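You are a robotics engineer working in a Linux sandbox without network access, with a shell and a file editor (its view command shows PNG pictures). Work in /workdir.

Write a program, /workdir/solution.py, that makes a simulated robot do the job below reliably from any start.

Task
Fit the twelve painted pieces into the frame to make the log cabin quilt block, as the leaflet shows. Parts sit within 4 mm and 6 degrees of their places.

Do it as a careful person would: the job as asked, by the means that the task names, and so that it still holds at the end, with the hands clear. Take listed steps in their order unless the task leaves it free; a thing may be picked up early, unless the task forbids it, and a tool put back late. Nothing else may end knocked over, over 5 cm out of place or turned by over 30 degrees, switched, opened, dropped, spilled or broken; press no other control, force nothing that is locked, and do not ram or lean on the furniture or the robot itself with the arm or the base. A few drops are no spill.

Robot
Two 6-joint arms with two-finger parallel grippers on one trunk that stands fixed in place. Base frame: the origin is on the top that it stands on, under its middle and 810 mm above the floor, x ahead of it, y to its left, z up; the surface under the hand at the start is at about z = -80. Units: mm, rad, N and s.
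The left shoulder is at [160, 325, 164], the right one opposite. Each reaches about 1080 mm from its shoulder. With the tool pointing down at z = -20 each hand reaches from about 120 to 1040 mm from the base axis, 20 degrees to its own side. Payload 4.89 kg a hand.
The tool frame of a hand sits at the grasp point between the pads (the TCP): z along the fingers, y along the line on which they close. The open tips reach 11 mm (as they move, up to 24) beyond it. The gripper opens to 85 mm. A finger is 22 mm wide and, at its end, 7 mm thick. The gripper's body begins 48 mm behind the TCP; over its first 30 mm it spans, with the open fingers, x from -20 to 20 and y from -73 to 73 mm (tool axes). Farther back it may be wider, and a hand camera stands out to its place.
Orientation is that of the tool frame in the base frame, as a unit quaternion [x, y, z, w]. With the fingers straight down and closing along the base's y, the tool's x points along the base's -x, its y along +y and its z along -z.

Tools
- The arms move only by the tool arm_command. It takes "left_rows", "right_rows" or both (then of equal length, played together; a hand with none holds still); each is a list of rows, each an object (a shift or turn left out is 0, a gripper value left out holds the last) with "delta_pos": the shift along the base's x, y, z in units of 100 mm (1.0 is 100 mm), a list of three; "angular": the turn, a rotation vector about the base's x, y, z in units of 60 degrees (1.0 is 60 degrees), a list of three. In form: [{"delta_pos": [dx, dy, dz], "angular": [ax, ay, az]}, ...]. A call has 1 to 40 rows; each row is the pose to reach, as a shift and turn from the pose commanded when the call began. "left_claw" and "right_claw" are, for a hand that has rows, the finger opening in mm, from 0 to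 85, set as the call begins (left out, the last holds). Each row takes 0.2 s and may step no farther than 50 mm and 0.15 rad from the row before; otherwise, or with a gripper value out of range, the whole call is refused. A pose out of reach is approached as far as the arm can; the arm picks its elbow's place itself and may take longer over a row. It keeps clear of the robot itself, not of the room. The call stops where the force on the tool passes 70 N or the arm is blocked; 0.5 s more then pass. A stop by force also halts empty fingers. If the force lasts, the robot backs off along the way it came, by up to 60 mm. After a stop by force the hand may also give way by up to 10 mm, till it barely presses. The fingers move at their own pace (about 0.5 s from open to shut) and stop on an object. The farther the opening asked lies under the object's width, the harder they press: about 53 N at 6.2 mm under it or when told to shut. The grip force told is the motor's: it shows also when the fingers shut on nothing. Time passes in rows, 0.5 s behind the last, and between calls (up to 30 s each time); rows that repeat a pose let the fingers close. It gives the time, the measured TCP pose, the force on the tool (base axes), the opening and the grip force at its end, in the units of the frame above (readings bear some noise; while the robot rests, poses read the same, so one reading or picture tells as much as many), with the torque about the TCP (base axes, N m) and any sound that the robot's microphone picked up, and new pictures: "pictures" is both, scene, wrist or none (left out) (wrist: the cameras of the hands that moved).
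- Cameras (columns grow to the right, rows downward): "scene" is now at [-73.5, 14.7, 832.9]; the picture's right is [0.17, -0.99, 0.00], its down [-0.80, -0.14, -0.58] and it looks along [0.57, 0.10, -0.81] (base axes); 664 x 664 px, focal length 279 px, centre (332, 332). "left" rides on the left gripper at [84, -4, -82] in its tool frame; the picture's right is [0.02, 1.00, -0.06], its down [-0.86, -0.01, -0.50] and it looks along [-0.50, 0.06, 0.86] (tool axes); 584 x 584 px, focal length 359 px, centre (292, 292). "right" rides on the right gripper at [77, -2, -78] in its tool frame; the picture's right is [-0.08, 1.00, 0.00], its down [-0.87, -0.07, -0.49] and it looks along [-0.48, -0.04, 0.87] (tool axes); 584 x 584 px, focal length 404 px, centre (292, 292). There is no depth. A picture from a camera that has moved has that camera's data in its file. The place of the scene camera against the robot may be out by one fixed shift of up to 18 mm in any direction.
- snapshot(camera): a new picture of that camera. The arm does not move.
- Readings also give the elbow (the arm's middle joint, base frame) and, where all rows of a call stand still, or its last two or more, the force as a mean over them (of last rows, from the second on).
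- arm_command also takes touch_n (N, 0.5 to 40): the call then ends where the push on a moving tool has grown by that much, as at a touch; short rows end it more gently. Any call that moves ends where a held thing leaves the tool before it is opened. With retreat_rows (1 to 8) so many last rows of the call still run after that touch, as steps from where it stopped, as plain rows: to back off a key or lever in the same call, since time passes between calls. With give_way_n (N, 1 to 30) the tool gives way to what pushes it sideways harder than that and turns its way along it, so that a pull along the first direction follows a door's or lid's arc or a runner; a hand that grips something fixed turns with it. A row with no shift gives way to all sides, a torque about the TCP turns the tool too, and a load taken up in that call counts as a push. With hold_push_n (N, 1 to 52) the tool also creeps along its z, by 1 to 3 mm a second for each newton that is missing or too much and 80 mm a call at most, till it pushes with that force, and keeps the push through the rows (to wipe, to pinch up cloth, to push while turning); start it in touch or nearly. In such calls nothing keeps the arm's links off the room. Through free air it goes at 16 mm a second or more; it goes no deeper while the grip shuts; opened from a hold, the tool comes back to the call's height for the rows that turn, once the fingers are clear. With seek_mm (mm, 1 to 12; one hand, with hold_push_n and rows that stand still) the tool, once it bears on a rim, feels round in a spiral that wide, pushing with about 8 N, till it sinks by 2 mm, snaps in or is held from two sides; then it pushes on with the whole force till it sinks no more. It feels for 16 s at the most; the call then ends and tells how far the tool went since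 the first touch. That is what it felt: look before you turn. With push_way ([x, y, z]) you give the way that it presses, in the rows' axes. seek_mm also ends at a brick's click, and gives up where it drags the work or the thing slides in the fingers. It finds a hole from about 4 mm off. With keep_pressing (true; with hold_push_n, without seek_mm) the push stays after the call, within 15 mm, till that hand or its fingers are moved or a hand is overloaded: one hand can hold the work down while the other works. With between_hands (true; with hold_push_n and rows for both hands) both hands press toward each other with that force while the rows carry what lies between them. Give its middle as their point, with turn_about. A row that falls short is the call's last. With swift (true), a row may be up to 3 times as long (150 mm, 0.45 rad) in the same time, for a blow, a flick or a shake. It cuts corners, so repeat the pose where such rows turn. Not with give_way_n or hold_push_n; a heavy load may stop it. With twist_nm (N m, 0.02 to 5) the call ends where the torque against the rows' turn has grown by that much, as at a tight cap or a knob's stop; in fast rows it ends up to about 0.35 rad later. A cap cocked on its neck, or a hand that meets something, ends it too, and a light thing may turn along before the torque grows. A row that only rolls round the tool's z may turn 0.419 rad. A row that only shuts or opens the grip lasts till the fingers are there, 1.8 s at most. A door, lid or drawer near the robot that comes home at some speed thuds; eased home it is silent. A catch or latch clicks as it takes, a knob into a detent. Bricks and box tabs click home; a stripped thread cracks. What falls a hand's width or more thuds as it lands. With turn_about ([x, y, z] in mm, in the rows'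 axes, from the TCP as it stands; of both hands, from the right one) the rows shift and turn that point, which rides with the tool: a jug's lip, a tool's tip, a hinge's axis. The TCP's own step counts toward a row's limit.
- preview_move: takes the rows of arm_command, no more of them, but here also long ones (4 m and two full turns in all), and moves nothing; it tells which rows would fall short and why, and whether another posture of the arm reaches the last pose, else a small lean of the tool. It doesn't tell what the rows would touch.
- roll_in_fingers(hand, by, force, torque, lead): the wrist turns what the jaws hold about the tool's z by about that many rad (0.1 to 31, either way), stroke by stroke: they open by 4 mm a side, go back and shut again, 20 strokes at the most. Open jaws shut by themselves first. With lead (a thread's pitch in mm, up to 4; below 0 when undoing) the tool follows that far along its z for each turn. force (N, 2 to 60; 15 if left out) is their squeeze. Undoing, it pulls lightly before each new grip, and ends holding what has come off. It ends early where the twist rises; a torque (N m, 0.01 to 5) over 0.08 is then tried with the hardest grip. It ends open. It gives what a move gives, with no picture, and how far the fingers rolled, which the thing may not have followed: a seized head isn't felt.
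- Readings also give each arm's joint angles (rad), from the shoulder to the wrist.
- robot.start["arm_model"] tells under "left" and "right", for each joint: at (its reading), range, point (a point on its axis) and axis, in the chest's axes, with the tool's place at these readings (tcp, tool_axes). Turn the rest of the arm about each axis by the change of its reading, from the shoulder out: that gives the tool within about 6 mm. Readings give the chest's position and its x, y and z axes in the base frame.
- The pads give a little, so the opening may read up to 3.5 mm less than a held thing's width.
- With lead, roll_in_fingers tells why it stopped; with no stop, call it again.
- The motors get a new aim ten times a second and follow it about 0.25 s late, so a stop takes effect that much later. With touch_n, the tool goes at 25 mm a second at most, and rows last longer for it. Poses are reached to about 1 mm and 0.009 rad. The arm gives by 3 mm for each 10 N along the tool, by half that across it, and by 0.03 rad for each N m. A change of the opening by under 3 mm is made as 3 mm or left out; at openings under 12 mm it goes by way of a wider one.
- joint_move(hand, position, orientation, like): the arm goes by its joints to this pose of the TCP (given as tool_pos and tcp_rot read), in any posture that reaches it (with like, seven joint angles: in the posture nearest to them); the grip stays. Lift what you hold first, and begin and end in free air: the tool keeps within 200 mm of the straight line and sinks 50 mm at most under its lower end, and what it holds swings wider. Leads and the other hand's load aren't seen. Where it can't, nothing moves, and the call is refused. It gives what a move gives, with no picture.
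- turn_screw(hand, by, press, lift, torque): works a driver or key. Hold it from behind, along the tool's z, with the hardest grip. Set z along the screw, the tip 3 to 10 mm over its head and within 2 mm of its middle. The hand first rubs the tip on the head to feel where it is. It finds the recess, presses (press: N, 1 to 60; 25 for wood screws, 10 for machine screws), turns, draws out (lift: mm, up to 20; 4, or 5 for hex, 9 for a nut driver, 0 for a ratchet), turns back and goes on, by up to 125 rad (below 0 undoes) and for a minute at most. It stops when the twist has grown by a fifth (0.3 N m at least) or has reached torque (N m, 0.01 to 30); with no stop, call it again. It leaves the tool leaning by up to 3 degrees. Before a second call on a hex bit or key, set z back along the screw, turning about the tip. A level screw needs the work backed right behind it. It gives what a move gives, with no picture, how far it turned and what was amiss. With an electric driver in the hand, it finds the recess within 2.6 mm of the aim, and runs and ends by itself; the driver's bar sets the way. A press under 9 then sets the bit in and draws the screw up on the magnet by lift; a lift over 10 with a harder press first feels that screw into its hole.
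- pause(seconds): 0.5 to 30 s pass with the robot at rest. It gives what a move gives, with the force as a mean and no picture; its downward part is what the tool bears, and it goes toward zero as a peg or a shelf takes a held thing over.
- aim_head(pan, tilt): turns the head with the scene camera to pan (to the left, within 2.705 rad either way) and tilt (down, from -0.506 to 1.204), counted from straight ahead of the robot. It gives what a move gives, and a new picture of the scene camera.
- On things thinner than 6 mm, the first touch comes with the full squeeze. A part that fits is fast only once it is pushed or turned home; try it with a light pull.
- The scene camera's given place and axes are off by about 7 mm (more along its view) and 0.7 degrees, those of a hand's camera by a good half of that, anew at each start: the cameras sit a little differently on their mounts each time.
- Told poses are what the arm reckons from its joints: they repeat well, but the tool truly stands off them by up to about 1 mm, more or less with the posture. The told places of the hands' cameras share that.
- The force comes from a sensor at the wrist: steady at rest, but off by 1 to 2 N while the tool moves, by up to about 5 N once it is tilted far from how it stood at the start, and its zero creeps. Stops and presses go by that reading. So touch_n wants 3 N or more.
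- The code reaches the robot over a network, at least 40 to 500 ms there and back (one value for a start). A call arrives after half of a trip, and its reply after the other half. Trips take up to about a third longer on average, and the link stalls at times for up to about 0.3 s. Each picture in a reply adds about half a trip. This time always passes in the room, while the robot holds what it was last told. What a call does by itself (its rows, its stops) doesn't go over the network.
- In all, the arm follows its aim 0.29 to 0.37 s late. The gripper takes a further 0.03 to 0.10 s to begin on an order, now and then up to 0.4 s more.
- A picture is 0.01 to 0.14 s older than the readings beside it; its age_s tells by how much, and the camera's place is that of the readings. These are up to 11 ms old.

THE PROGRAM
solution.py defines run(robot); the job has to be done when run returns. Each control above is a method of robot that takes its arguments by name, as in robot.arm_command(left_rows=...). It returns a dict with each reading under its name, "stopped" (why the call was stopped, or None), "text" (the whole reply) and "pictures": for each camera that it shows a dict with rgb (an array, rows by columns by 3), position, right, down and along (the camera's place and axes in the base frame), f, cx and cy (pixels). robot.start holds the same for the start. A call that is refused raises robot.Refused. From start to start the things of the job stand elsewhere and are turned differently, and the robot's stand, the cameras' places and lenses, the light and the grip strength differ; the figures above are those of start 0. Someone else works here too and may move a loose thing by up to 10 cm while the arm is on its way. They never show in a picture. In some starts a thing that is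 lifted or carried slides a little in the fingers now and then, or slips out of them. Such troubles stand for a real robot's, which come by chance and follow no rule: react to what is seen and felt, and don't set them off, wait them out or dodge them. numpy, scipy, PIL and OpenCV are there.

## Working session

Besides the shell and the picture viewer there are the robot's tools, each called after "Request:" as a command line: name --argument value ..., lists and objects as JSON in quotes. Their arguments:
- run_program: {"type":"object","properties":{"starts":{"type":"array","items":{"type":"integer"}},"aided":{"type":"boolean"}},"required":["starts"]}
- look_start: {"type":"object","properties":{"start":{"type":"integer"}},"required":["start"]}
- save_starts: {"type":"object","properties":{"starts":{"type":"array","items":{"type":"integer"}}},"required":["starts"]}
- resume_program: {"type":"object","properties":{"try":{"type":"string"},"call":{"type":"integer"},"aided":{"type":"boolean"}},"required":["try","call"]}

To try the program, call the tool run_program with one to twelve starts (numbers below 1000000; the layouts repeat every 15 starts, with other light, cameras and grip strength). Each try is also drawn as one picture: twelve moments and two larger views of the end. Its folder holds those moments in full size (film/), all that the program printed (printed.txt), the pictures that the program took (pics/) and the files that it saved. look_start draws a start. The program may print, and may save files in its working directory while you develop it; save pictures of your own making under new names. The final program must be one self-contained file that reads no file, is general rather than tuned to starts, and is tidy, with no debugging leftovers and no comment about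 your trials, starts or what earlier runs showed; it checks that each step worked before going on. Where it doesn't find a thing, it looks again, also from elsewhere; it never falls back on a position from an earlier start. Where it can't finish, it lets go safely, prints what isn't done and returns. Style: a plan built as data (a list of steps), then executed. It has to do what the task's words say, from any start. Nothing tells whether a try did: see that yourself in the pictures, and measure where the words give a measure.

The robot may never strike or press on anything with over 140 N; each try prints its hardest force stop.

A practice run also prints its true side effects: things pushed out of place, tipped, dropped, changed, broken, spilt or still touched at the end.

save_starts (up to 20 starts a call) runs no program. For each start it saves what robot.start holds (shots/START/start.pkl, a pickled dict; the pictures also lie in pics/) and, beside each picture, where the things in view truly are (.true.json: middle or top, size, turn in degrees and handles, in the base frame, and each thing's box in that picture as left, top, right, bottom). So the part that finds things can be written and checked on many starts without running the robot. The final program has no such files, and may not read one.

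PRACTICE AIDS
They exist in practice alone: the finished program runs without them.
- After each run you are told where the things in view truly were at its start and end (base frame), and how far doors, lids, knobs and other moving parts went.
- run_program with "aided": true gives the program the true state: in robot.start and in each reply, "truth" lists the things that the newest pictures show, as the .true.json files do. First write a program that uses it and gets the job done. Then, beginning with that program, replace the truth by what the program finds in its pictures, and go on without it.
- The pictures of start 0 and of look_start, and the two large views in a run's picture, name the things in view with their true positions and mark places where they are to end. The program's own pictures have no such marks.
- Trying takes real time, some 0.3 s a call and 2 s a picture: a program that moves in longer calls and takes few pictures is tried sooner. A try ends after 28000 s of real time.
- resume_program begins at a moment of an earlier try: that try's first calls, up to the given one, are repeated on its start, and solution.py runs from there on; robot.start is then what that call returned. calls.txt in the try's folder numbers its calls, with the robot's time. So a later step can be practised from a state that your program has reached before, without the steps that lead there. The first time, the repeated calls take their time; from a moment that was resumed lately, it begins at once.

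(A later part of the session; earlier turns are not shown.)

View /workdir/v/a.png

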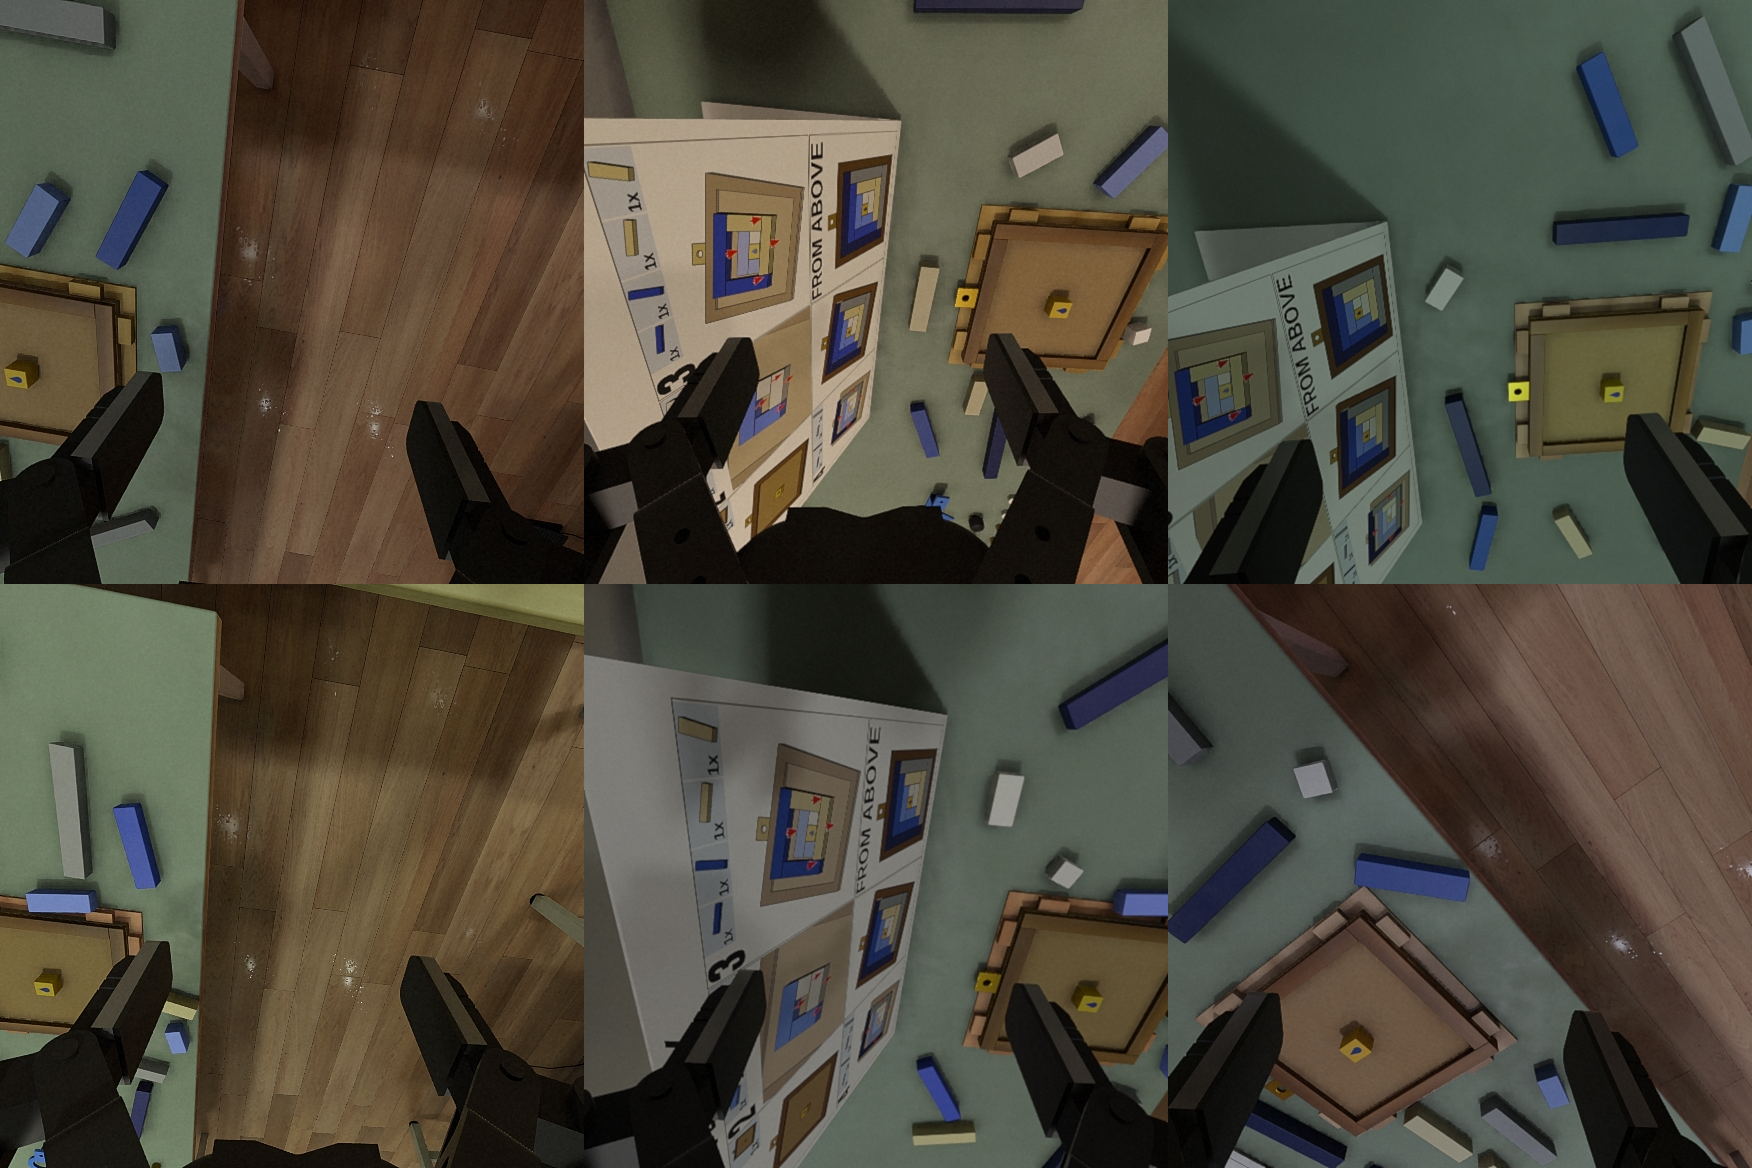

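```bash
cd /workdir; cat > solution.py <<'E'
import numpy as np, pickle
from scipy.spatial.transform import Rotation as Rot
def down(yaw):
    return Rot.from_euler('z',yaw,degrees=True)*Rot.from_quat([0,1,0,0])
class Arm:
    def __init__(s,robot,side):
        s.r=robot;s.side=side;s.last=robot.start
        s.p=np.array(robot.start[side+'_tool_pos']);s.R=Rot.from_quat(robot.start[side+'_tcp_rot'])
    def go(s,p,R=None,claw=None,pic=None,step=45,**kw):
        R=s.R if R is None else R
        d=np.array(p,float)-s.p;w=(R*s.R.inv()).as_rotvec()
        n=max(1,int(np.ceil(max(np.linalg.norm(d)/step,np.linalg.norm(w)/0.14))))
        rows=[{'delta_pos':list(d*i/n/100),'angular':list(w*i/n/(np.pi/3))} for i in range(1,n+1)]
        rows+=[rows[-1]]*2
        kw[s.side+'_rows']=rows
        if claw is not None: kw[s.side+'_claw']=claw
        if pic: kw['pictures']=pic
        r=s.r.arm_command(**kw);s.last=r
        s.p=np.array(p,float);s.R=R
        print(np.round(p,1),r[s.side+'_tool_pos'],r[s.side+'_tcp_rot'],r['stopped'],r[s.side+'_contact_force'],r[s.side+'_width'],r[s.side+'_joint angles'])
        return r
def run(robot):
    a=Arm(robot,'right');P=[]
    print(robot.start.get('truth'))
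    a.go([600,-250,280],down(-45))
    r=a.go([740,-260,230],Rot.from_euler('x',-25,degrees=True)*down(-90),pic='both');P.append(r);print(r['text'])
    r=a.go([740,-400,200],Rot.from_euler('x',-25,degrees=True)*down(-90),pic='wrist');P.append(r)
    r=a.go([840,-420,170],Rot.from_euler('x',-35,degrees=True)*down(-90),pic='wrist');P.append(r)
    r=a.go([640,-420,170],Rot.from_euler('x',-35,degrees=True)*down(-90),pic='wrist');P.append(r)
    r=a.go([640,-400,70],Rot.from_euler('x',-25,degrees=True)*down(-90),pic='wrist');P.append(r)
    r=a.go([840,-400,70],Rot.from_euler('x',-25,degrees=True)*down(-90),pic='wrist');P.append(r)
    r=a.go([740,-280,60],down(-90),pic='wrist');P.append(r)
    r=a.go([790,-232,60],down(0),pic='wrist');P.append(r)
    r=a.go([700,-300,0],down(0),pic='wrist');P.append(r)
    r=a.go([820,-170,0],down(0),pic='wrist');P.append(r)
    for x in (1000,1050,1100,1150):
        for z in (-65,50,150):
            d=np.array([x,-300,z])-a.p
            print(x,z,robot.preview_move(right_rows=[{'delta_pos':list(d/100)}]))
    pickle.dump(P,open('P.pkl','wb'))
E
```

```text
(no output)
```

Request:
run_program --starts '[10]' --aided true

```text
start 10: the program ran to its end; ended at 28 s after 23 calls; force stops 0; side effects: none; picture: runs/003_start10/film.png
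truly, at the start (base frame, mm): painted square middle [626.0, -52.0, -67.0], turned -140.0 degrees; painted strip middle [600.0, -403.0, -67.0], turned 144.0 degrees; painted strip middle [685.0, -65.0, -67.0], turned -171.0 degrees; painted strip middle [550.0, -102.0, -67.0], turned 172.0 degrees; painted strip middle [829.0, -71.0, -67.0], turned 72.0 degrees; painted strip middle [988.0, -254.0, -67.0], turned 25.0 degrees; painted strip middle [437.0, -239.0, -67.0], turned 25.0 degrees; painted strip middle [986.0, -382.0, -67.0], turned 167.0 degrees; painted strip middle [983.0, -128.0, -67.0], turned -162.0 degrees; painted strip middle [434.0, -140.0, -67.0], turned -149.0 degrees; painted strip middle [551.0, -220.0, -67.0], turned -90.0 degrees; painted strip middle [819.0, -391.0, -67.0], turned -169.0 degrees; block leaflet middle [736.0, -557.0, 59.0], turned 179.0 degrees; block frame middle [740.0, -232.0, -59.0], turned 179.0 degrees
truly, at the end (base frame, mm): painted square middle [626.0, -52.0, -67.0], turned -140.0 degrees; painted strip middle [685.0, -65.0, -67.0], turned -171.0 degrees; painted strip middle [550.0, -102.0, -67.0], turned 172.0 degrees; painted strip middle [829.0, -71.0, -67.0], turned 72.0 degrees; painted strip middle [988.0, -254.0, -67.0], turned 25.0 degrees; painted strip middle [437.0, -239.0, -67.0], turned 25.0 degrees; painted strip middle [986.0, -382.0, -67.0], turned 167.0 degrees; painted strip middle [983.0, -128.0, -67.0], turned -162.0 degrees; painted strip middle [434.0, -140.0, -67.0], turned -149.0 degrees; painted strip middle [551.0, -220.0, -67.0], turned -90.0 degrees; block frame middle [740.0, -232.0, -59.0], turned 179.0 degrees; block leaflet middle [736.0, -557.0, 59.0], turned 179.0 degrees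; knob spacer middle [1206.0, -157.0, -71.0], turned -1.0 degrees; knob spacer middle [1261.0, -157.0, -71.0], turned -1.0 degrees
row 1 (row 1: joint 3 at its end (1 is at the shoulder); short by 228.0 mm and 0.0 rad; no clear posture reaches the last pose from here)', 'right hand would fall short': 'row 1 (row 1: joint 3 at its end (1 is at the shoulder); short by 228.0 mm and 0.0 rad; no clear posture reaches the last pose from here)', 'truth': [{'name': 'painted square', 'centre': [626.0, -52.0, -67.0], 'size': [22.0, 22.0, 17.0], 'yaw': -140.0, 'tilt': 0, 'foot_top_z': [-75.0, -59.0]}, {'name': 'painted strip', 'centre': [685.0, -65.0, -67.0], 'size': [44.0, 22.0, 17.0], 'yaw': -171.0, 'tilt': 0, 'foot_top_z': [-75.0, -59.0]}, {'name': 'painted strip', 'centre': [550.0, -102.0, -67.0], 'size': [67.0, 22.0, 17.0], 'yaw': 172.0, 'tilt': 0, 'foot_top_z': [-75.0, -59.0]}, {'name': 'painted strip', 'centre': [829.0, -71.0, -67.0], 'size': [67.0, 22.0, 17.0], 'yaw': 72.0, 'tilt': 0, 'foot_top_z': [-75.0, -59.0]}, {'name': 'painted strip', 'centre': [988.0, -254.0, -67.0], 'size': [89.0, 22.0, 17.0], 'yaw': 25.0, 'tilt': 0, 'foot_top_z': [-75.0, -59.0]}, {'name': 'painted strip', 'centre': [437.0, -239.0, -67.0], 'size': [89.0, 22.0, 17.0], 'yaw': 25.0, 'tilt': 0, 'foot_top_z': [-75.0, -59.0]}, {'name': 'painted strip', 'centre': [986.0, -382.0, -67.0], 'size': [111.0, 22.0, 17.0], 'yaw': 167.0, 'tilt': 0, 'foot_top_z': [-75.0, -59.0]}, {'name': 'painted strip', 'centre': [983.0, -128.0, -67.0], 'size': [111.0, 22.0, 17.0], 'yaw': -162.0, 'tilt': 0, 'foot_top_z': [-75.0, -59.0]}, {'name': 'painted strip', 'centre': [434.0, -140.0, -67.0], 'size': [134.0, 22.0, 17.0], 'yaw': -149.0, 'tilt': 0, 'foot_top_z': [-75.0, -59.0]}, {'name': 'painted strip', 'centre': [551.0, -220.0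, -67.0], 'size': [134.0, 22.0, 17.0], 'yaw': -90.0, 'tilt': 0, 'foot_top_z': [-75.0, -59.0]}, {'name': 'painted strip', 'centre': [819.0, -391.0, -67.0], 'size': [156.0, 22.0, 17.0], 'yaw': -169.0, 'tilt': 0, 'foot_top_z': [-75.0, -59.0]}, {'name': 'block frame', 'centre': [740.0, -232.0, -59.0], 'size': [190.0, 214.0, 25.0], 'yaw': 179.0, 'tilt': 0, 'foot_top_z': [-72.0, -46.0]}, {'name': 'block leaflet', 'centre': [736.0, -557.0, 59.0], 'size': [424.0, 194.0, 268.0], 'yaw': 179.0, 'tilt': 0, 'foot_top_z': [-75.0, 193.0]}, {'name': 'knob spacer', 'centre': [1206.0, -157.0, -71.0], 'size': [21.0, 21.0, 9.0], 'yaw': -1.0, 'tilt': 0, 'foot_top_z': [-75.0, -66.0]}, {'name': 'knob spacer', 'centre': [1261.0, -157.0, -71.0], 'size': [21.0, 21.0, 9.0], 'yaw': -1.0, 'tilt': 0, 'foot_top_z': [-75.0, -66.0]}], 'pictures': {}}
```

```bash
cd /workdir; ls -R runs/003_start10 | head -70; cut -c1-330 runs/003_start10/printed.txt; cat runs/003_start10/calls.txt | cut -c1-200 | head
cat > mont.py <<'E'
import sys
from PIL import Image
out,cols=sys.argv[1],int(sys.argv[2]);fs=sys.argv[3:]
ims=[Image.open(f).convert('RGB') for f in fs]
w=max(i.size[0] for i in ims);h=max(i.size[1] for i in ims)
W=Image.new('RGB',(w*cols,h*((len(ims)+cols-1)//cols)))
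for k,i in enumerate(ims): W.paste(i,((k%cols)*w,(k//cols)*h))
W.save(out)
E
```

```text
runs/003_start10:
P.pkl
calls.txt
film
film.png
pics
printed.txt
solution.py

runs/003_start10/film:
00_0s.png
01_0s.png
02_5s.png
03_5s.png
04_11s.png
05_11s.png
06_18s.png
07_18s.png
08_24s.png
09_24s.png
10_28s.png
11_28s.png

runs/003_start10/pics:
000_left.json
000_left.png
000_right.json
000_right.png
000_scene.json
000_scene.png
002_right.json
002_right.png
002_scene.json
002_scene.png
003_right.json
003_right.png
004_right.json
004_right.png
005_right.json
005_right.png
007_right.json
007_right.png
008_right.json
008_right.png
009_right.json
009_right.png
011_right.json
011_right.png
012_right.json
012_right.png
014_right.json
014_right.png
[{'name': 'painted square', 'centre': [626.0, -52.0, -67.0], 'size': [22.0, 22.0, 17.0], 'yaw': -140.0, 'tilt': 0, 'foot_top_z': [-75.0, -59.0]}, {'name': 'painted strip', 'centre': [600.0, -403.0, -67.0], 'size': [44.0, 22.0, 17.0], 'yaw': 144.0, 'tilt': 0, 'foot_top_z': [-75.0, -59.0]}, {'name': 'painted strip', 'centre': [685
[ 600 -250  280] [599.6, -249.3, 279.5] [0.384, 0.923, 0.001, 0.002] None [0.6, -0.4, 0.0] 85.2 [0.068, 0.147, 0.0, 1.587, 1.737, 1.571, 0.857]
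[ 740 -260  230] [739.9, -259.5, 229.6] [0.691, 0.689, -0.153, 0.155] None [1.7, -0.7, -0.7] 85.2 [0.185, 0.571, 0.0, 1.164, 1.651, 2.004, 1.777]
time_s: 5.0
left_tool_pos: [640.6, 90.9, 265.7]
left_tcp_rot: [0.0, 1.0, 0.0, 0.0]
left_contact_force: [-0.1, 0.1, 0.3]
left_mean force: [-0.01, 0.01, 0.06]
left_ft_torque: [-0.01, -0.02, 0.0]
left_width: 85.2
left_finger_force: 0.0
left_joint angles: [0.314, 0.398, 0.0, 1.297, 1.695, 1.571, 0.312]
left_elbow: [213.9, 363.0, 556.1]
right_tool_pos: [739.9, -259.5, 229.6]
right_tcp_rot: [0.691, 0.689, -0.153, 0.155]
right_contact_force: [1.7, -0.7, -0.7]
right_mean force: [1.8, -0.69, -0.48]
right_ft_torque: [0.05, 0.21, -0.11]
right_width: 85.2
right_finger_force: 0.1
right_joint angles: [0.185, 0.571, 0.0, 1.164, 1.651, 2.004, 1.777]
right_elbow: [285.2, -371.1, 521.1]
right joints allow a turn about the tool's z of: [1.222, -4.712]
chest position: [0.0, 0.0, 163.9]
chest axes: [[1.0, 0.0, 0.0], [0.0, 1.0, 0.0], [0.0, 0.0, 1.0]]
head pan, tilt: [-0.318, 0.799]
[ 740 -400  200] [740.6, -400.0, 200.2] [0.691, 0.69, -0.153, 0.154] None [1.4, -0.5, -0.4] 85.2 [-0.016, 0.503, 0.0, 1.375, 1.885, 2.009, 1.553]
[ 840 -420  170] [840.6, -419.6, 170.0] [0.674, 0.674, -0.214, 0.213] None [2.1, -1.3, -0.3] 85.2 [0.007, 0.789, 0.0, 1.028, 1.81, 2.183, 1.578]
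[ 640 -420  170] [640.3, -419.8, 169.7] [0.674, 0.674, -0.214, 0.213] None [2.2, -0.6, -0.7] 85.2 [0.01, 0.342, 0.0, 1.754, 2.087, 2.183, 1.581]
[ 640 -400   70] [640.1, -399.5, 70.1] [0.691, 0.689, -0.152, 0.155] None [2.7, -0.4, 0.0] 85.2 [-0.019, 0.445, 0.0, 1.85, 2.307, 2.009, 1.552]
[ 840 -400   70] [840.0, -399.7, 69.8] [0.691, 0.689, -0.152, 0.155] None [1.2, -0.7, -0.3] 85.2 [-0.014, 0.846, 0.0, 1.136, 1.995, 2.009, 1.557]
[ 740 -280   60] [740.1, -279.7, 60.2] [0.707, 0.707, 0.0, 0.001] None [0.6, -0.9, -0.2] 85.2 [0.01, 0.623, 0.0, 1.503, 2.129, 1.573, 1.581]
[ 790 -232   60] [789.9, -232.1, 59.9] [-0.001, 1.0, -0.002, 0.0] None [-0.4, -0.3, 0.5] 85.2 [0.075, 0.75, 0.0, 1.276, 2.026, 1.574, 0.073]
[ 700 -300    0] [700.0, -300.1, 0.1] [-0.001, 1.0, -0.002, 0.0] None [0.2, -0.5, 0.7] 85.2 [-0.021, 0.628, 0.0, 1.689, 2.316, 1.574, -0.021]
[ 820 -170    0] [820.1, -169.4, -0.1] [-0.001, 1.0, -0.002, -0.001] None [0.5, -0.1, 0.4] 85.2 [0.152, 0.927, 0.0, 1.114, 2.039, 1.574, 0.15]
1000 -65 {'stopped': None, 'text': 'right hand would fall short: row 1 (row 1: joint 3 at its end (1 is at the shoulder); short by 28.0 mm and 0.0 rad; no clear posture reaches the last pose from here; it does with the tool turned by [0.367, -0.367, 0.0] rad about the base axes)', 'right hand would fall short': 'row 1 (row 1: jo
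1000 50 {'stopped': None, 'text': 'right hand would fall short: row 1 (row 1: joint 3 at its end (1 is at the shoulder); short by 41.0 mm and 0.0 rad; no clear posture reaches the last pose from here; it does with the tool turned by [0.367, -0.367, 0.0] rad about the base axes)', 'right hand would fall short': 'row 1 (row 1: joi
1000 150 {'stopped': None, 'text': 'right hand would fall short: row 1 (row 1: joint 3 at its end (1 is at the shoulder); short by 68.0 mm and 0.0 rad; no clear posture reaches the last pose from here; it does with the tool turned by [0.0, -0.524, 0.0] rad about the base axes)', 'right hand would fall short': 'row 1 (row 1: join
1050 -65 {'stopped': None, 'text': 'right hand would fall short: row 1 (row 1: joint 3 at its end (1 is at the shoulder); short by 92.0 mm and 0.0 rad; no clear posture reaches the last pose from here)', 'right hand would fall short': 'row 1 (row 1: joint 3 at its end (1 is at the shoulder); short by 92.0 mm and 0.0 rad; no clea
1050 50 {'stopped': None, 'text': 'right hand would fall short: row 1 (row 1: joint 3 at its end (1 is at the shoulder); short by 99.0 mm and 0.0 rad; no clear posture reaches the last pose from here)', 'right hand would fall short': 'row 1 (row 1: joint 3 at its end (1 is at the shoulder); short by 99.0 mm and 0.0 rad; no clear
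1050 150 {'stopped': None, 'text': 'right hand would fall short: row 1 (row 1: joint 3 at its end (1 is at the shoulder); short by 127.0 mm and 0.0 rad; no clear posture reaches the last pose from here)', 'right hand would fall short': 'row 1 (row 1: joint 3 at its end (1 is at the shoulder); short by 127.0 mm and 0.0 rad; no cl
1100 -65 {'stopped': None, 'text': 'right hand would fall short: row 1 (row 1: joint 3 at its end (1 is at the shoulder); short by 148.0 mm and 0.0 rad; no clear posture reaches the last pose from here)', 'right hand would fall short': 'row 1 (row 1: joint 3 at its end (1 is at the shoulder); short by 148.0 mm and 0.0 rad; no cl
1100 50 {'stopped': None, 'text': 'right hand would fall short: row 1 (row 1: joint 3 at its end (1 is at the shoulder); short by 153.0 mm and 0.0 rad; no clear posture reaches the last pose from here)', 'right hand would fall short': 'row 1 (row 1: joint 3 at its end (1 is at the shoulder); short by 153.0 mm and 0.0 rad; no cle
1100 150 {'stopped': None, 'text': 'right hand would fall short: row 1 (row 1: joint 3 at its end (1 is at the shoulder); short by 179.0 mm and 0.0 rad; no clear posture reaches the last pose from here)', 'right hand would fall short': 'row 1 (row 1: joint 3 at its end (1 is at the shoulder); short by 179.0 mm and 0.0 rad; no cl
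1150 -65 {'stopped': None, 'text': 'right hand would fall short: row 1 (row 1: joint 3 at its end (1 is at the shoulder); short by 201.0 mm and 0.0 rad; no clear posture reaches the last pose from here)', 'right hand would fall short': 'row 1 (row 1: joint 3 at its end (1 is at the shoulder); short by 201.0 mm and 0.0 rad; no cl
1150 50 {'stopped': None, 'text': 'right hand would fall short: row 1 (row 1: joint 3 at its end (1 is at the shoulder); short by 205.0 mm and 0.0 rad; no clear posture reaches the last pose from here)', 'right hand would fall short': 'row 1 (row 1: joint 3 at its end (1 is at the shoulder); short by 205.0 mm and 0.0 rad; no cle
1150 150 {'stopped': None, 'text': 'right hand would fall short: row 1 (row 1: joint 3 at its end (1 is at the shoulder); short by 228.0 mm and 0.0 rad; no clear posture reaches the last pose from here)', 'right hand would fall short': 'row 1 (row 1: joint 3 at its end (1 is at the shoulder); short by 228.0 mm and 0.0 rad; no cl
1 2.4 s arm_command
2 5.0 s arm_command
3 7.2 s arm_command
4 9.1 s arm_command
5 11.5 s arm_command
6 13.4 s arm_command
7 15.7 s arm_command
8 17.9 s arm_command
9 21.6 s arm_command
10 23.5 s arm_command
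```

View /workdir/runs/003_start10/film.png

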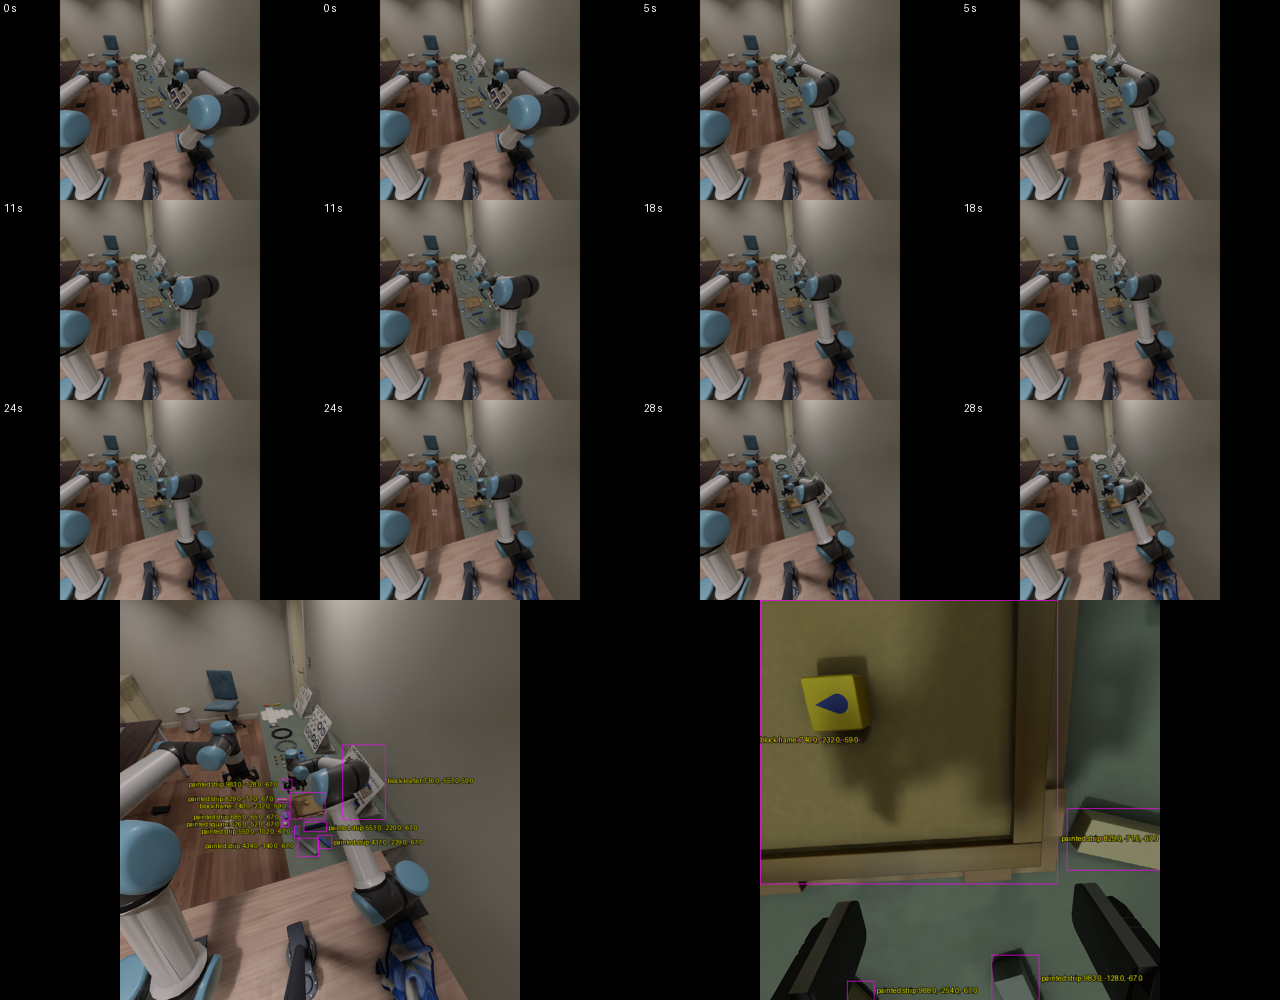

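```bash
cd /workdir; python3 -c "
from PIL import Image
W=Image.new('RGB',(584*3,584*2))
for k,n in enumerate(['002','003','004','005','007','008']):
    W.paste(Image.open(f'runs/003_start10/pics/{n}_right.png').convert('RGB').rotate(180).point(lambda v:min(255,v*1.5)),((k%3)*584,(k//3)*584))
W.save('v/a.png')
W=Image.new('RGB',(876*2,876*2))
for k,n in enumerate(['009','011','012','014']):
    W.paste(Image.open(f'runs/003_start10/pics/{n}_right.png').convert('RGB').resize((876,876),Image.LANCZOS).point(lambda v:min(255,v*1.5)),((k%2)*876,(k//2)*876))
W.save('v/b.png')
"
```

```text
(no output)
```

View /workdir/v/a.png

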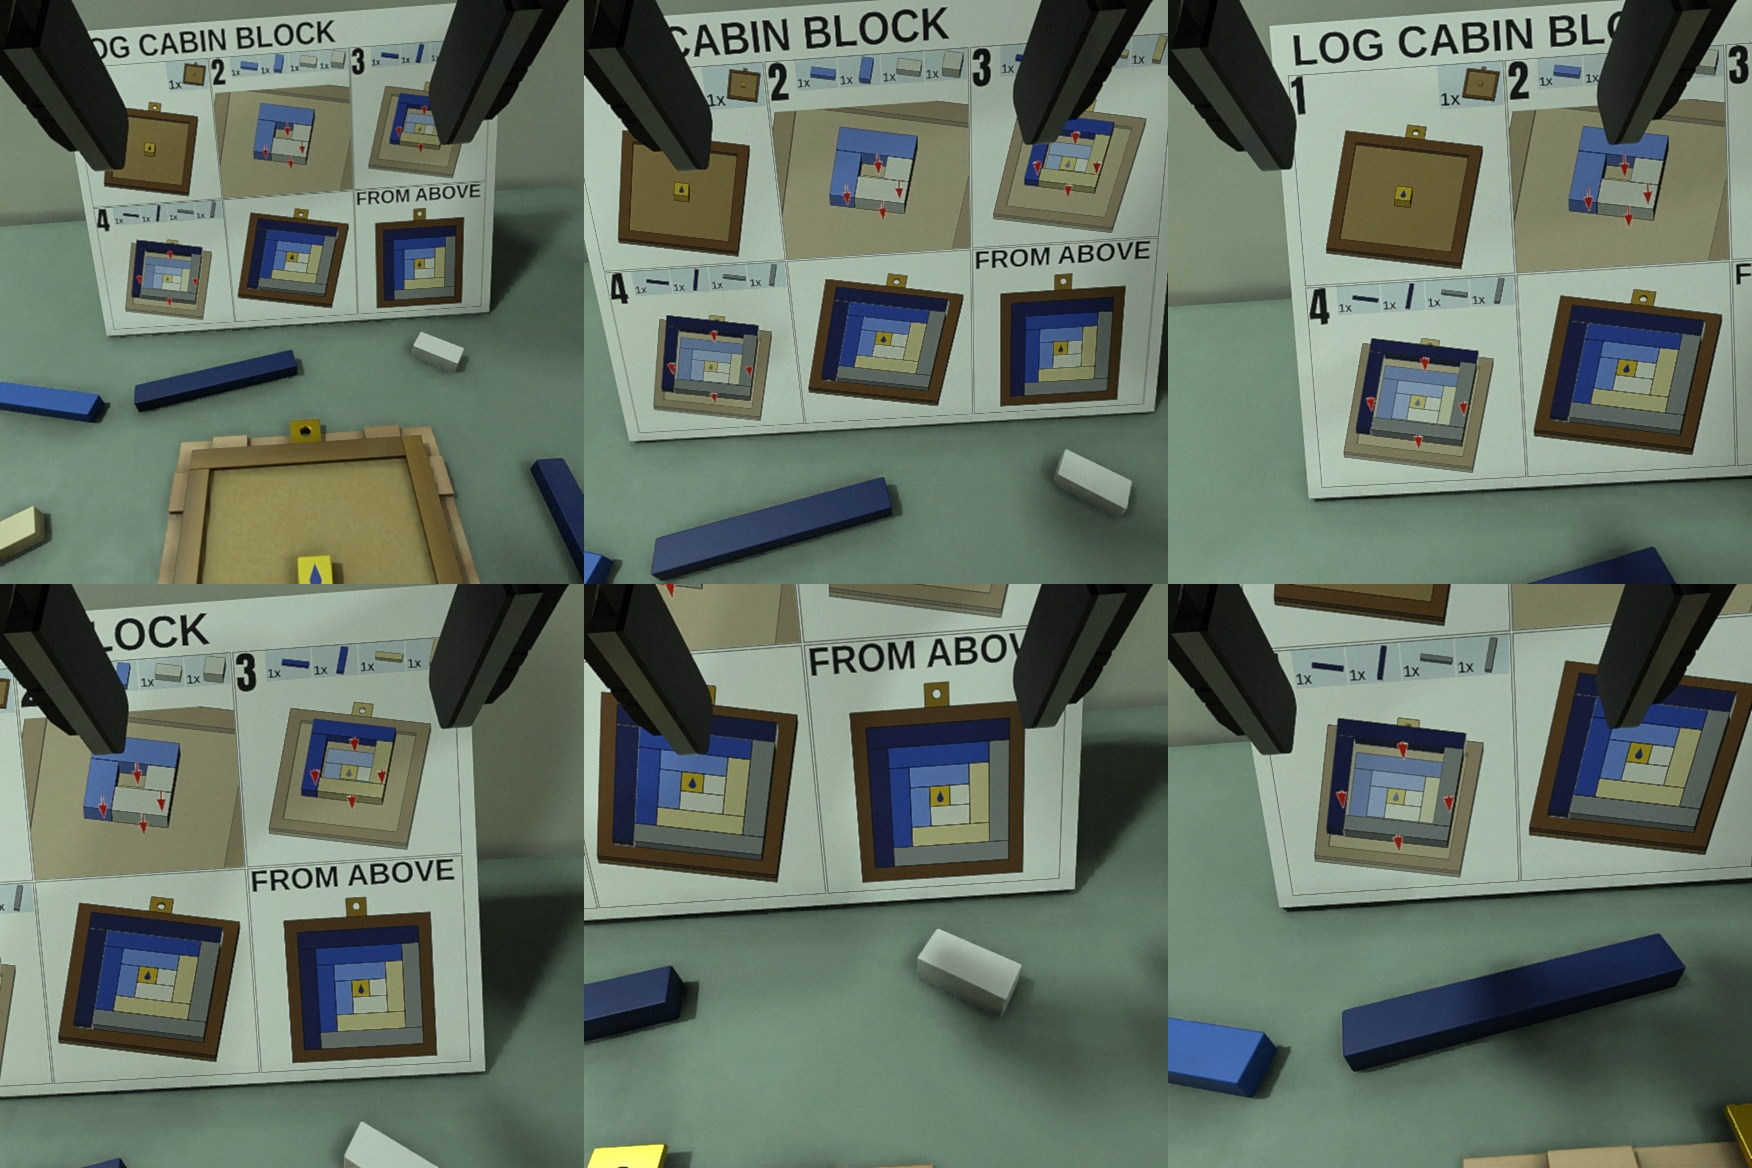

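View /workdir/v/b.png

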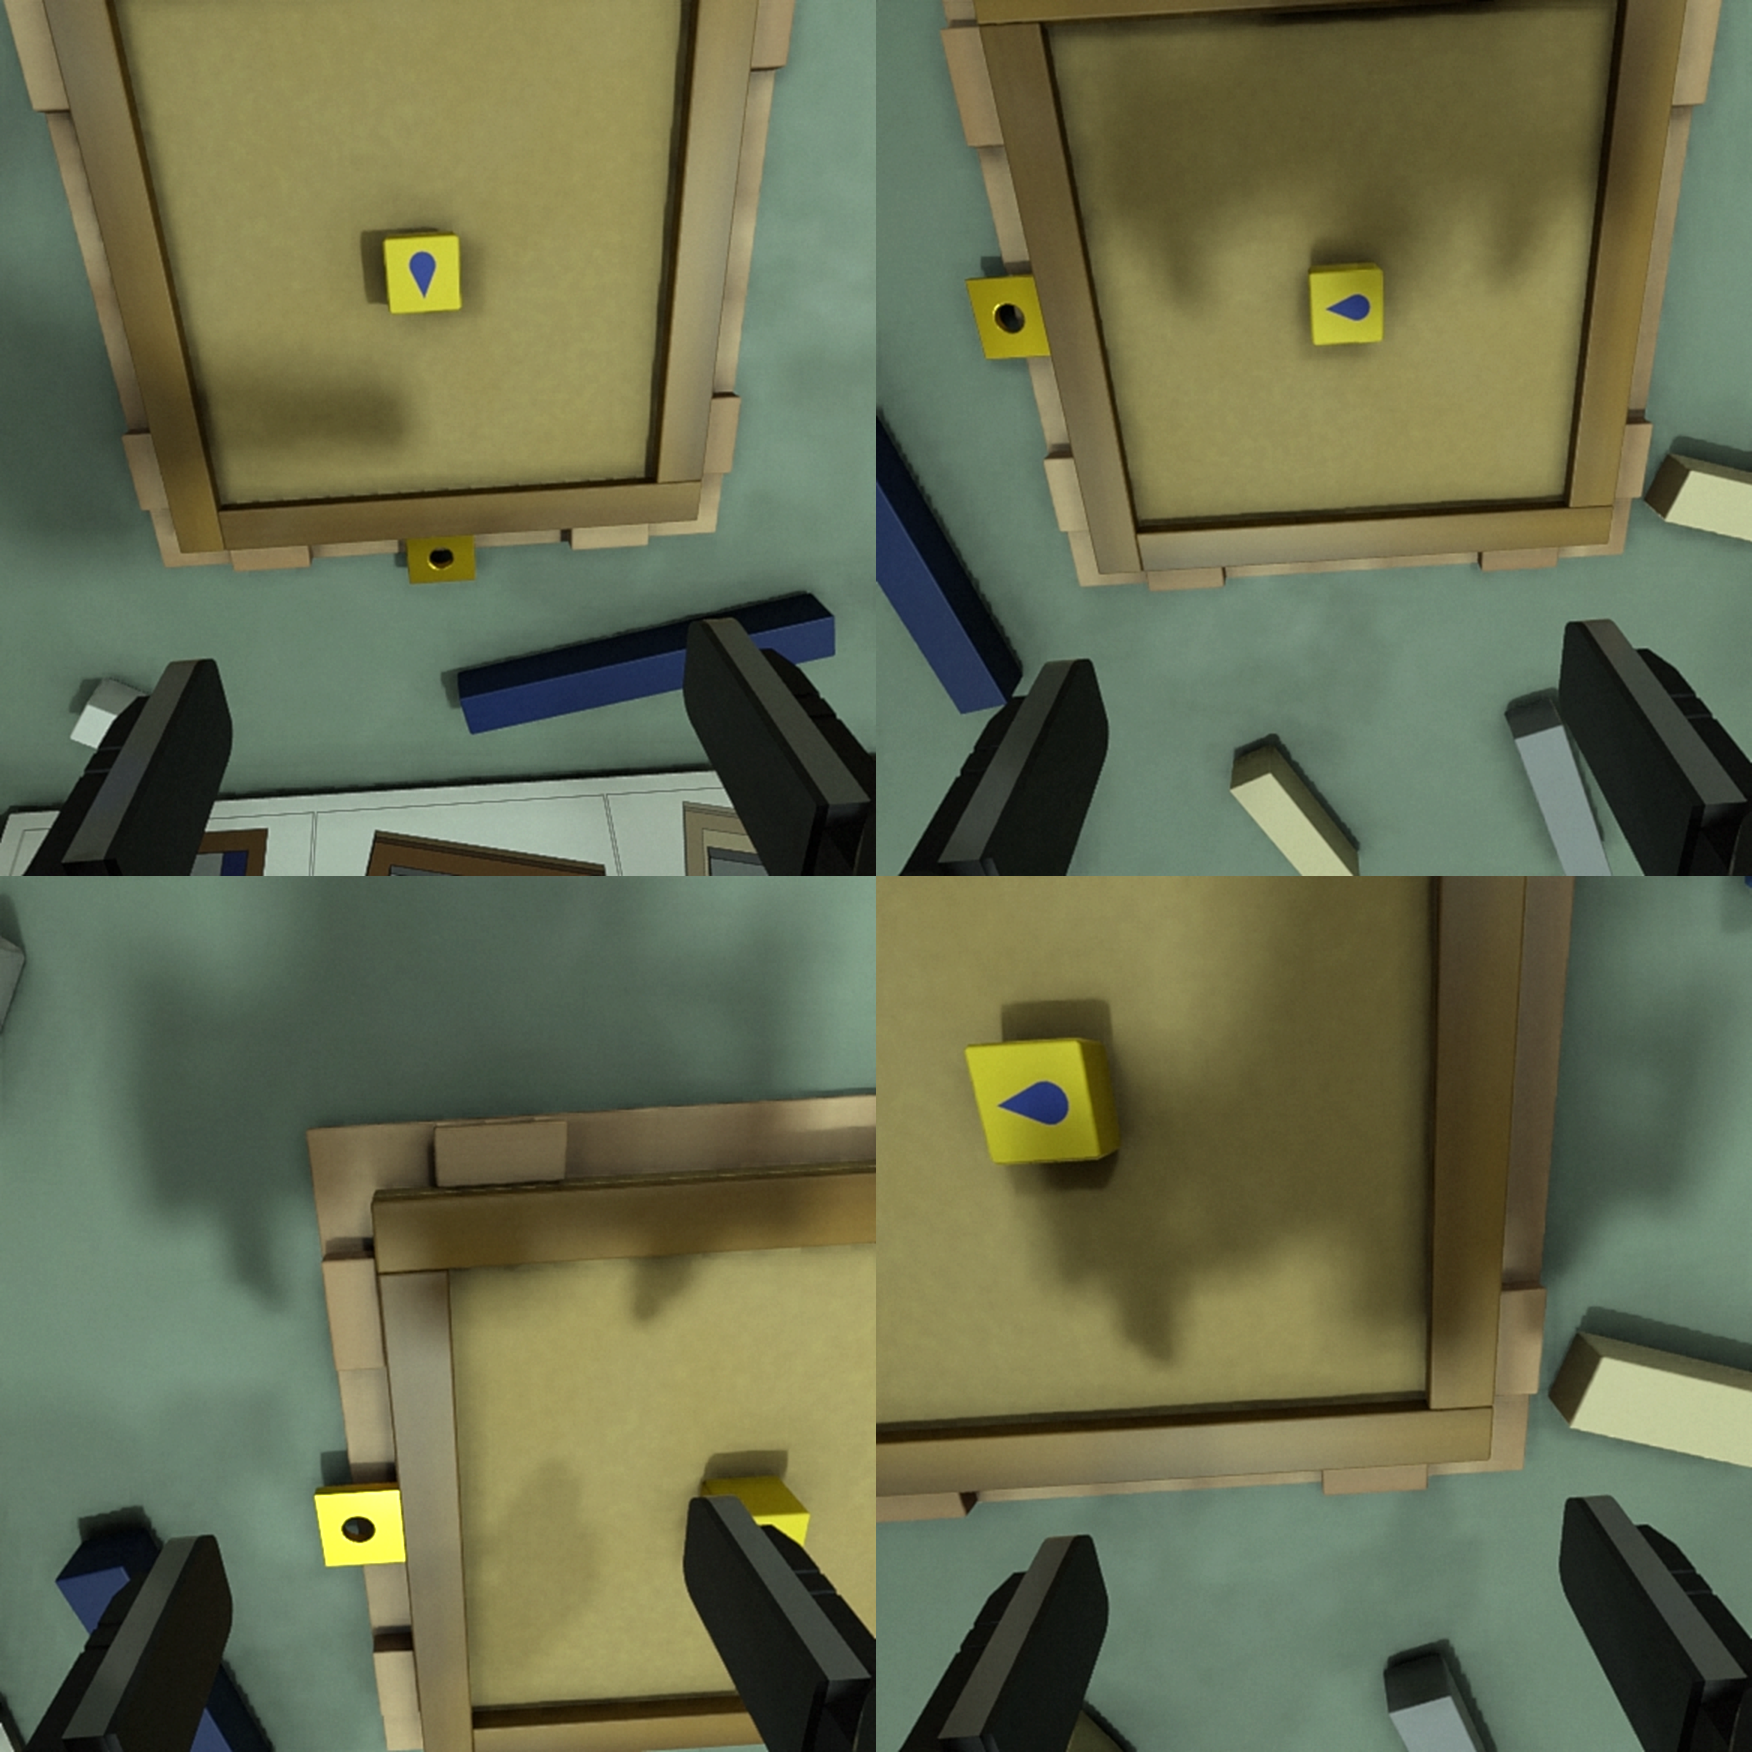

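Request:
save_starts --starts '[15,16,17,18,19,20,21,22,23,24,25,26,27,28,29,41,56,71,42,57]'

```text
shots/15: start.pkl, pics/000_scene.true.json, pics/000_right.true.json, pics/000_left.true.json
shots/16: start.pkl, pics/000_scene.true.json, pics/000_right.true.json, pics/000_left.true.json
shots/17: start.pkl, pics/000_scene.true.json, pics/000_right.true.json, pics/000_left.true.json
shots/18: start.pkl, pics/000_scene.true.json, pics/000_right.true.json, pics/000_left.true.json
shots/19: start.pkl, pics/000_scene.true.json, pics/000_right.true.json, pics/000_left.true.json
shots/20: start.pkl, pics/000_scene.true.json, pics/000_right.true.json, pics/000_left.true.json
shots/21: start.pkl, pics/000_scene.true.json, pics/000_right.true.json, pics/000_left.true.json
shots/22: start.pkl, pics/000_scene.true.json, pics/000_right.true.json, pics/000_left.true.json
shots/23: start.pkl, pics/000_scene.true.json, pics/000_right.true.json, pics/000_left.true.json
shots/24: start.pkl, pics/000_scene.true.json, pics/000_right.true.json, pics/000_left.true.json
shots/25: start.pkl, pics/000_scene.true.json, pics/000_right.true.json, pics/000_left.true.json
shots/26: start.pkl, pics/000_scene.true.json, pics/000_right.true.json, pics/000_left.true.json
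shots/27: start.pkl, pics/000_scene.true.json, pics/000_right.true.json, pics/000_left.true.json
shots/28: start.pkl, pics/000_scene.true.json, pics/000_right.true.json, pics/000_left.true.json
shots/29: start.pkl, pics/000_scene.true.json, pics/000_right.true.json, pics/000_left.true.json
shots/41: start.pkl, pics/000_scene.true.json, pics/000_right.true.json, pics/000_left.true.json
shots/56: start.pkl, pics/000_scene.true.json, pics/000_right.true.json, pics/000_left.true.json
shots/71: start.pkl, pics/000_scene.true.json, pics/000_right.true.json, pics/000_left.true.json
shots/42: start.pkl, pics/000_scene.true.json, pics/000_right.true.json, pics/000_left.true.json
shots/57: start.pkl, pics/000_scene.true.json, pics/000_right.true.json, pics/000_left.true.json
```

```bash
cd /workdir; cat > summ.py <<'E'
import json,pickle,numpy as np,sys,os
for s in sorted(map(int,os.listdir('shots')),key=lambda s:(s%15,s)):
    t=json.load(open(f'shots/{s}/pics/000_scene.true.json'))['things']
    d=pickle.load(open(f'shots/{s}/start.pkl','rb'))
    ps=[o for o in t if 'paint' in o['name']]
    lf=[o for o in t if 'block' in o['name']]
    by=420 if np.mean([o['centre'][1] for o in ps])>0 else -420
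    dl=[np.hypot(o['centre'][0]-60,o['centre'][1]-by) for o in ps]
    print(s%15,s,len(ps),[int(v) for v in ps[-1]['size']],ps[-1]['foot_top_z'][0],[o['tilt'] for o in ps if o['tilt']],int(min(dl)),int(max(dl)),[int(v) for v in ps[0]['centre'][:2]],[(o['name'][6:8],[int(v) for v in o['centre'][:2]],int(o['yaw'])) for o in lf])
E
python3 summ.py
```

```text
0 0 12 [156, 22, 17] -80.0 [] 380 996 [850, 310] [('le', [921, 146], -130)]
0 15 12 [156, 22, 17] -80.0 [] 380 996 [850, 310] [('fr', [746, 429], -139)]
1 1 11 [165, 23, 18] -79.0 [] 454 1016 [502, 267] [('fr', [758, 465], -139)]
1 16 12 [165, 23, 18] -79.0 [] 454 1016 [502, 268] [('fr', [757, 466], -139)]
2 2 12 [178, 25, 19] -78.0 [] 324 1044 [709, -387] [('le', [603, -559], -167), ('fr', [667, -231], -178)]
2 17 12 [178, 25, 19] -78.0 [] 324 1044 [709, -387] [('le', [603, -559], -167), ('fr', [667, -231], -178)]
3 3 12 [156, 22, 17] -75.0 [] 446 995 [603, -252] [('le', [675, -580], -169)]
3 18 12 [156, 22, 17] -75.0 [] 446 995 [603, -252] [('le', [675, -580], -169), ('fr', [749, -267], -179)]
4 4 12 [165, 23, 18] -73.0 [] 325 1019 [578, -357] []
4 19 12 [165, 23, 18] -73.0 [] 325 1019 [578, -357] [('le', [801, -588], -170)]
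5 5 12 [176, 25, 19] -76.0 [180] 422 990 [618, -107] [('le', [674, -592], 178)]
5 20 12 [176, 25, 19] -76.0 [90] 422 981 [618, -107] [('le', [674, -592], 178), ('fr', [782, -276], 175)]
6 6 12 [155, 22, 17] -76.0 [] 439 1032 [572, -230] [('le', [667, -608], -179)]
6 21 12 [155, 22, 17] -76.0 [] 439 1032 [572, -230] [('le', [667, -608], -179), ('fr', [740, -261], 177)]
7 7 12 [171, 24, 18] -74.0 [] 426 1031 [760, -115] [('le', [681, -613], 164), ('fr', [784, -296], 178)]
7 22 12 [171, 24, 18] -74.0 [] 426 1031 [760, -115] [('le', [681, -613], 164), ('fr', [784, -296], 178)]
8 8 12 [164, 23, 18] -76.0 [] 337 1016 [605, -273] [('le', [646, -673], -176)]
8 23 12 [164, 23, 18] -76.0 [] 337 1016 [605, -273] [('le', [646, -673], -176)]
9 9 12 [171, 24, 18] -70.0 [12] 364 977 [793, -183] [('le', [732, -641], 174), ('fr', [739, -324], 175)]
9 24 12 [171, 24, 18] -70.0 [11] 364 977 [794, -184] [('le', [732, -641], 174), ('fr', [739, -324], 175)]
10 10 12 [156, 22, 17] -75.0 [] 418 968 [626, -52] [('le', [736, -557], 179), ('fr', [740, -232], 179)]
10 25 12 [156, 22, 17] -75.0 [] 418 968 [626, -52] [('le', [736, -557], 179), ('fr', [740, -232], 179)]
11 11 12 [171, 24, 18] -71.0 [] 372 1061 [704, -420] [('le', [824, -579], 176)]
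11 26 12 [171, 24, 18] -71.0 [] 372 1061 [704, -420] [('fr', [753, -251], 178), ('le', [824, -579], 176)]
11 41 12 [171, 24, 18] -71.0 [] 372 1061 [704, -420] [('fr', [753, -251], 178)]
11 56 12 [171, 24, 18] -71.0 [] 372 1061 [704, -420] [('le', [824, -579], 176)]
11 71 12 [171, 24, 18] -71.0 [] 372 1061 [704, -420] [('le', [824, -579], 176), ('fr', [753, -251], 178)]
12 12 12 [173, 24, 19] -72.0 [10] 341 1024 [589, -407] [('le', [637, -650], 177), ('fr', [746, -357], 176)]
12 27 12 [173, 24, 19] -72.0 [10] 341 1024 [589, -407] [('le', [637, -650], 177), ('fr', [746, -357], 176)]
12 42 12 [173, 24, 19] -72.0 [10] 341 1024 [589, -407] [('le', [637, -650], 177)]
12 57 12 [173, 24, 19] -72.0 [10] 341 1024 [589, -407] [('le', [637, -650], 177), ('fr', [746, -357], 176)]
13 13 12 [164, 23, 18] -75.0 [] 318 835 [459, -250] [('le', [533, -552], 180), ('fr', [617, -238], 179)]
13 28 12 [164, 23, 18] -75.0 [] 318 835 [459, -250] [('le', [533, -552], 180), ('fr', [617, -238], 179)]
14 14 12 [168, 24, 18] -79.0 [] 366 957 [482, 463] [('fr', [750, 486], -136)]
14 29 12 [168, 24, 18] -79.0 [] 366 957 [482, 463] [('fr', [750, 486], -136)]
```

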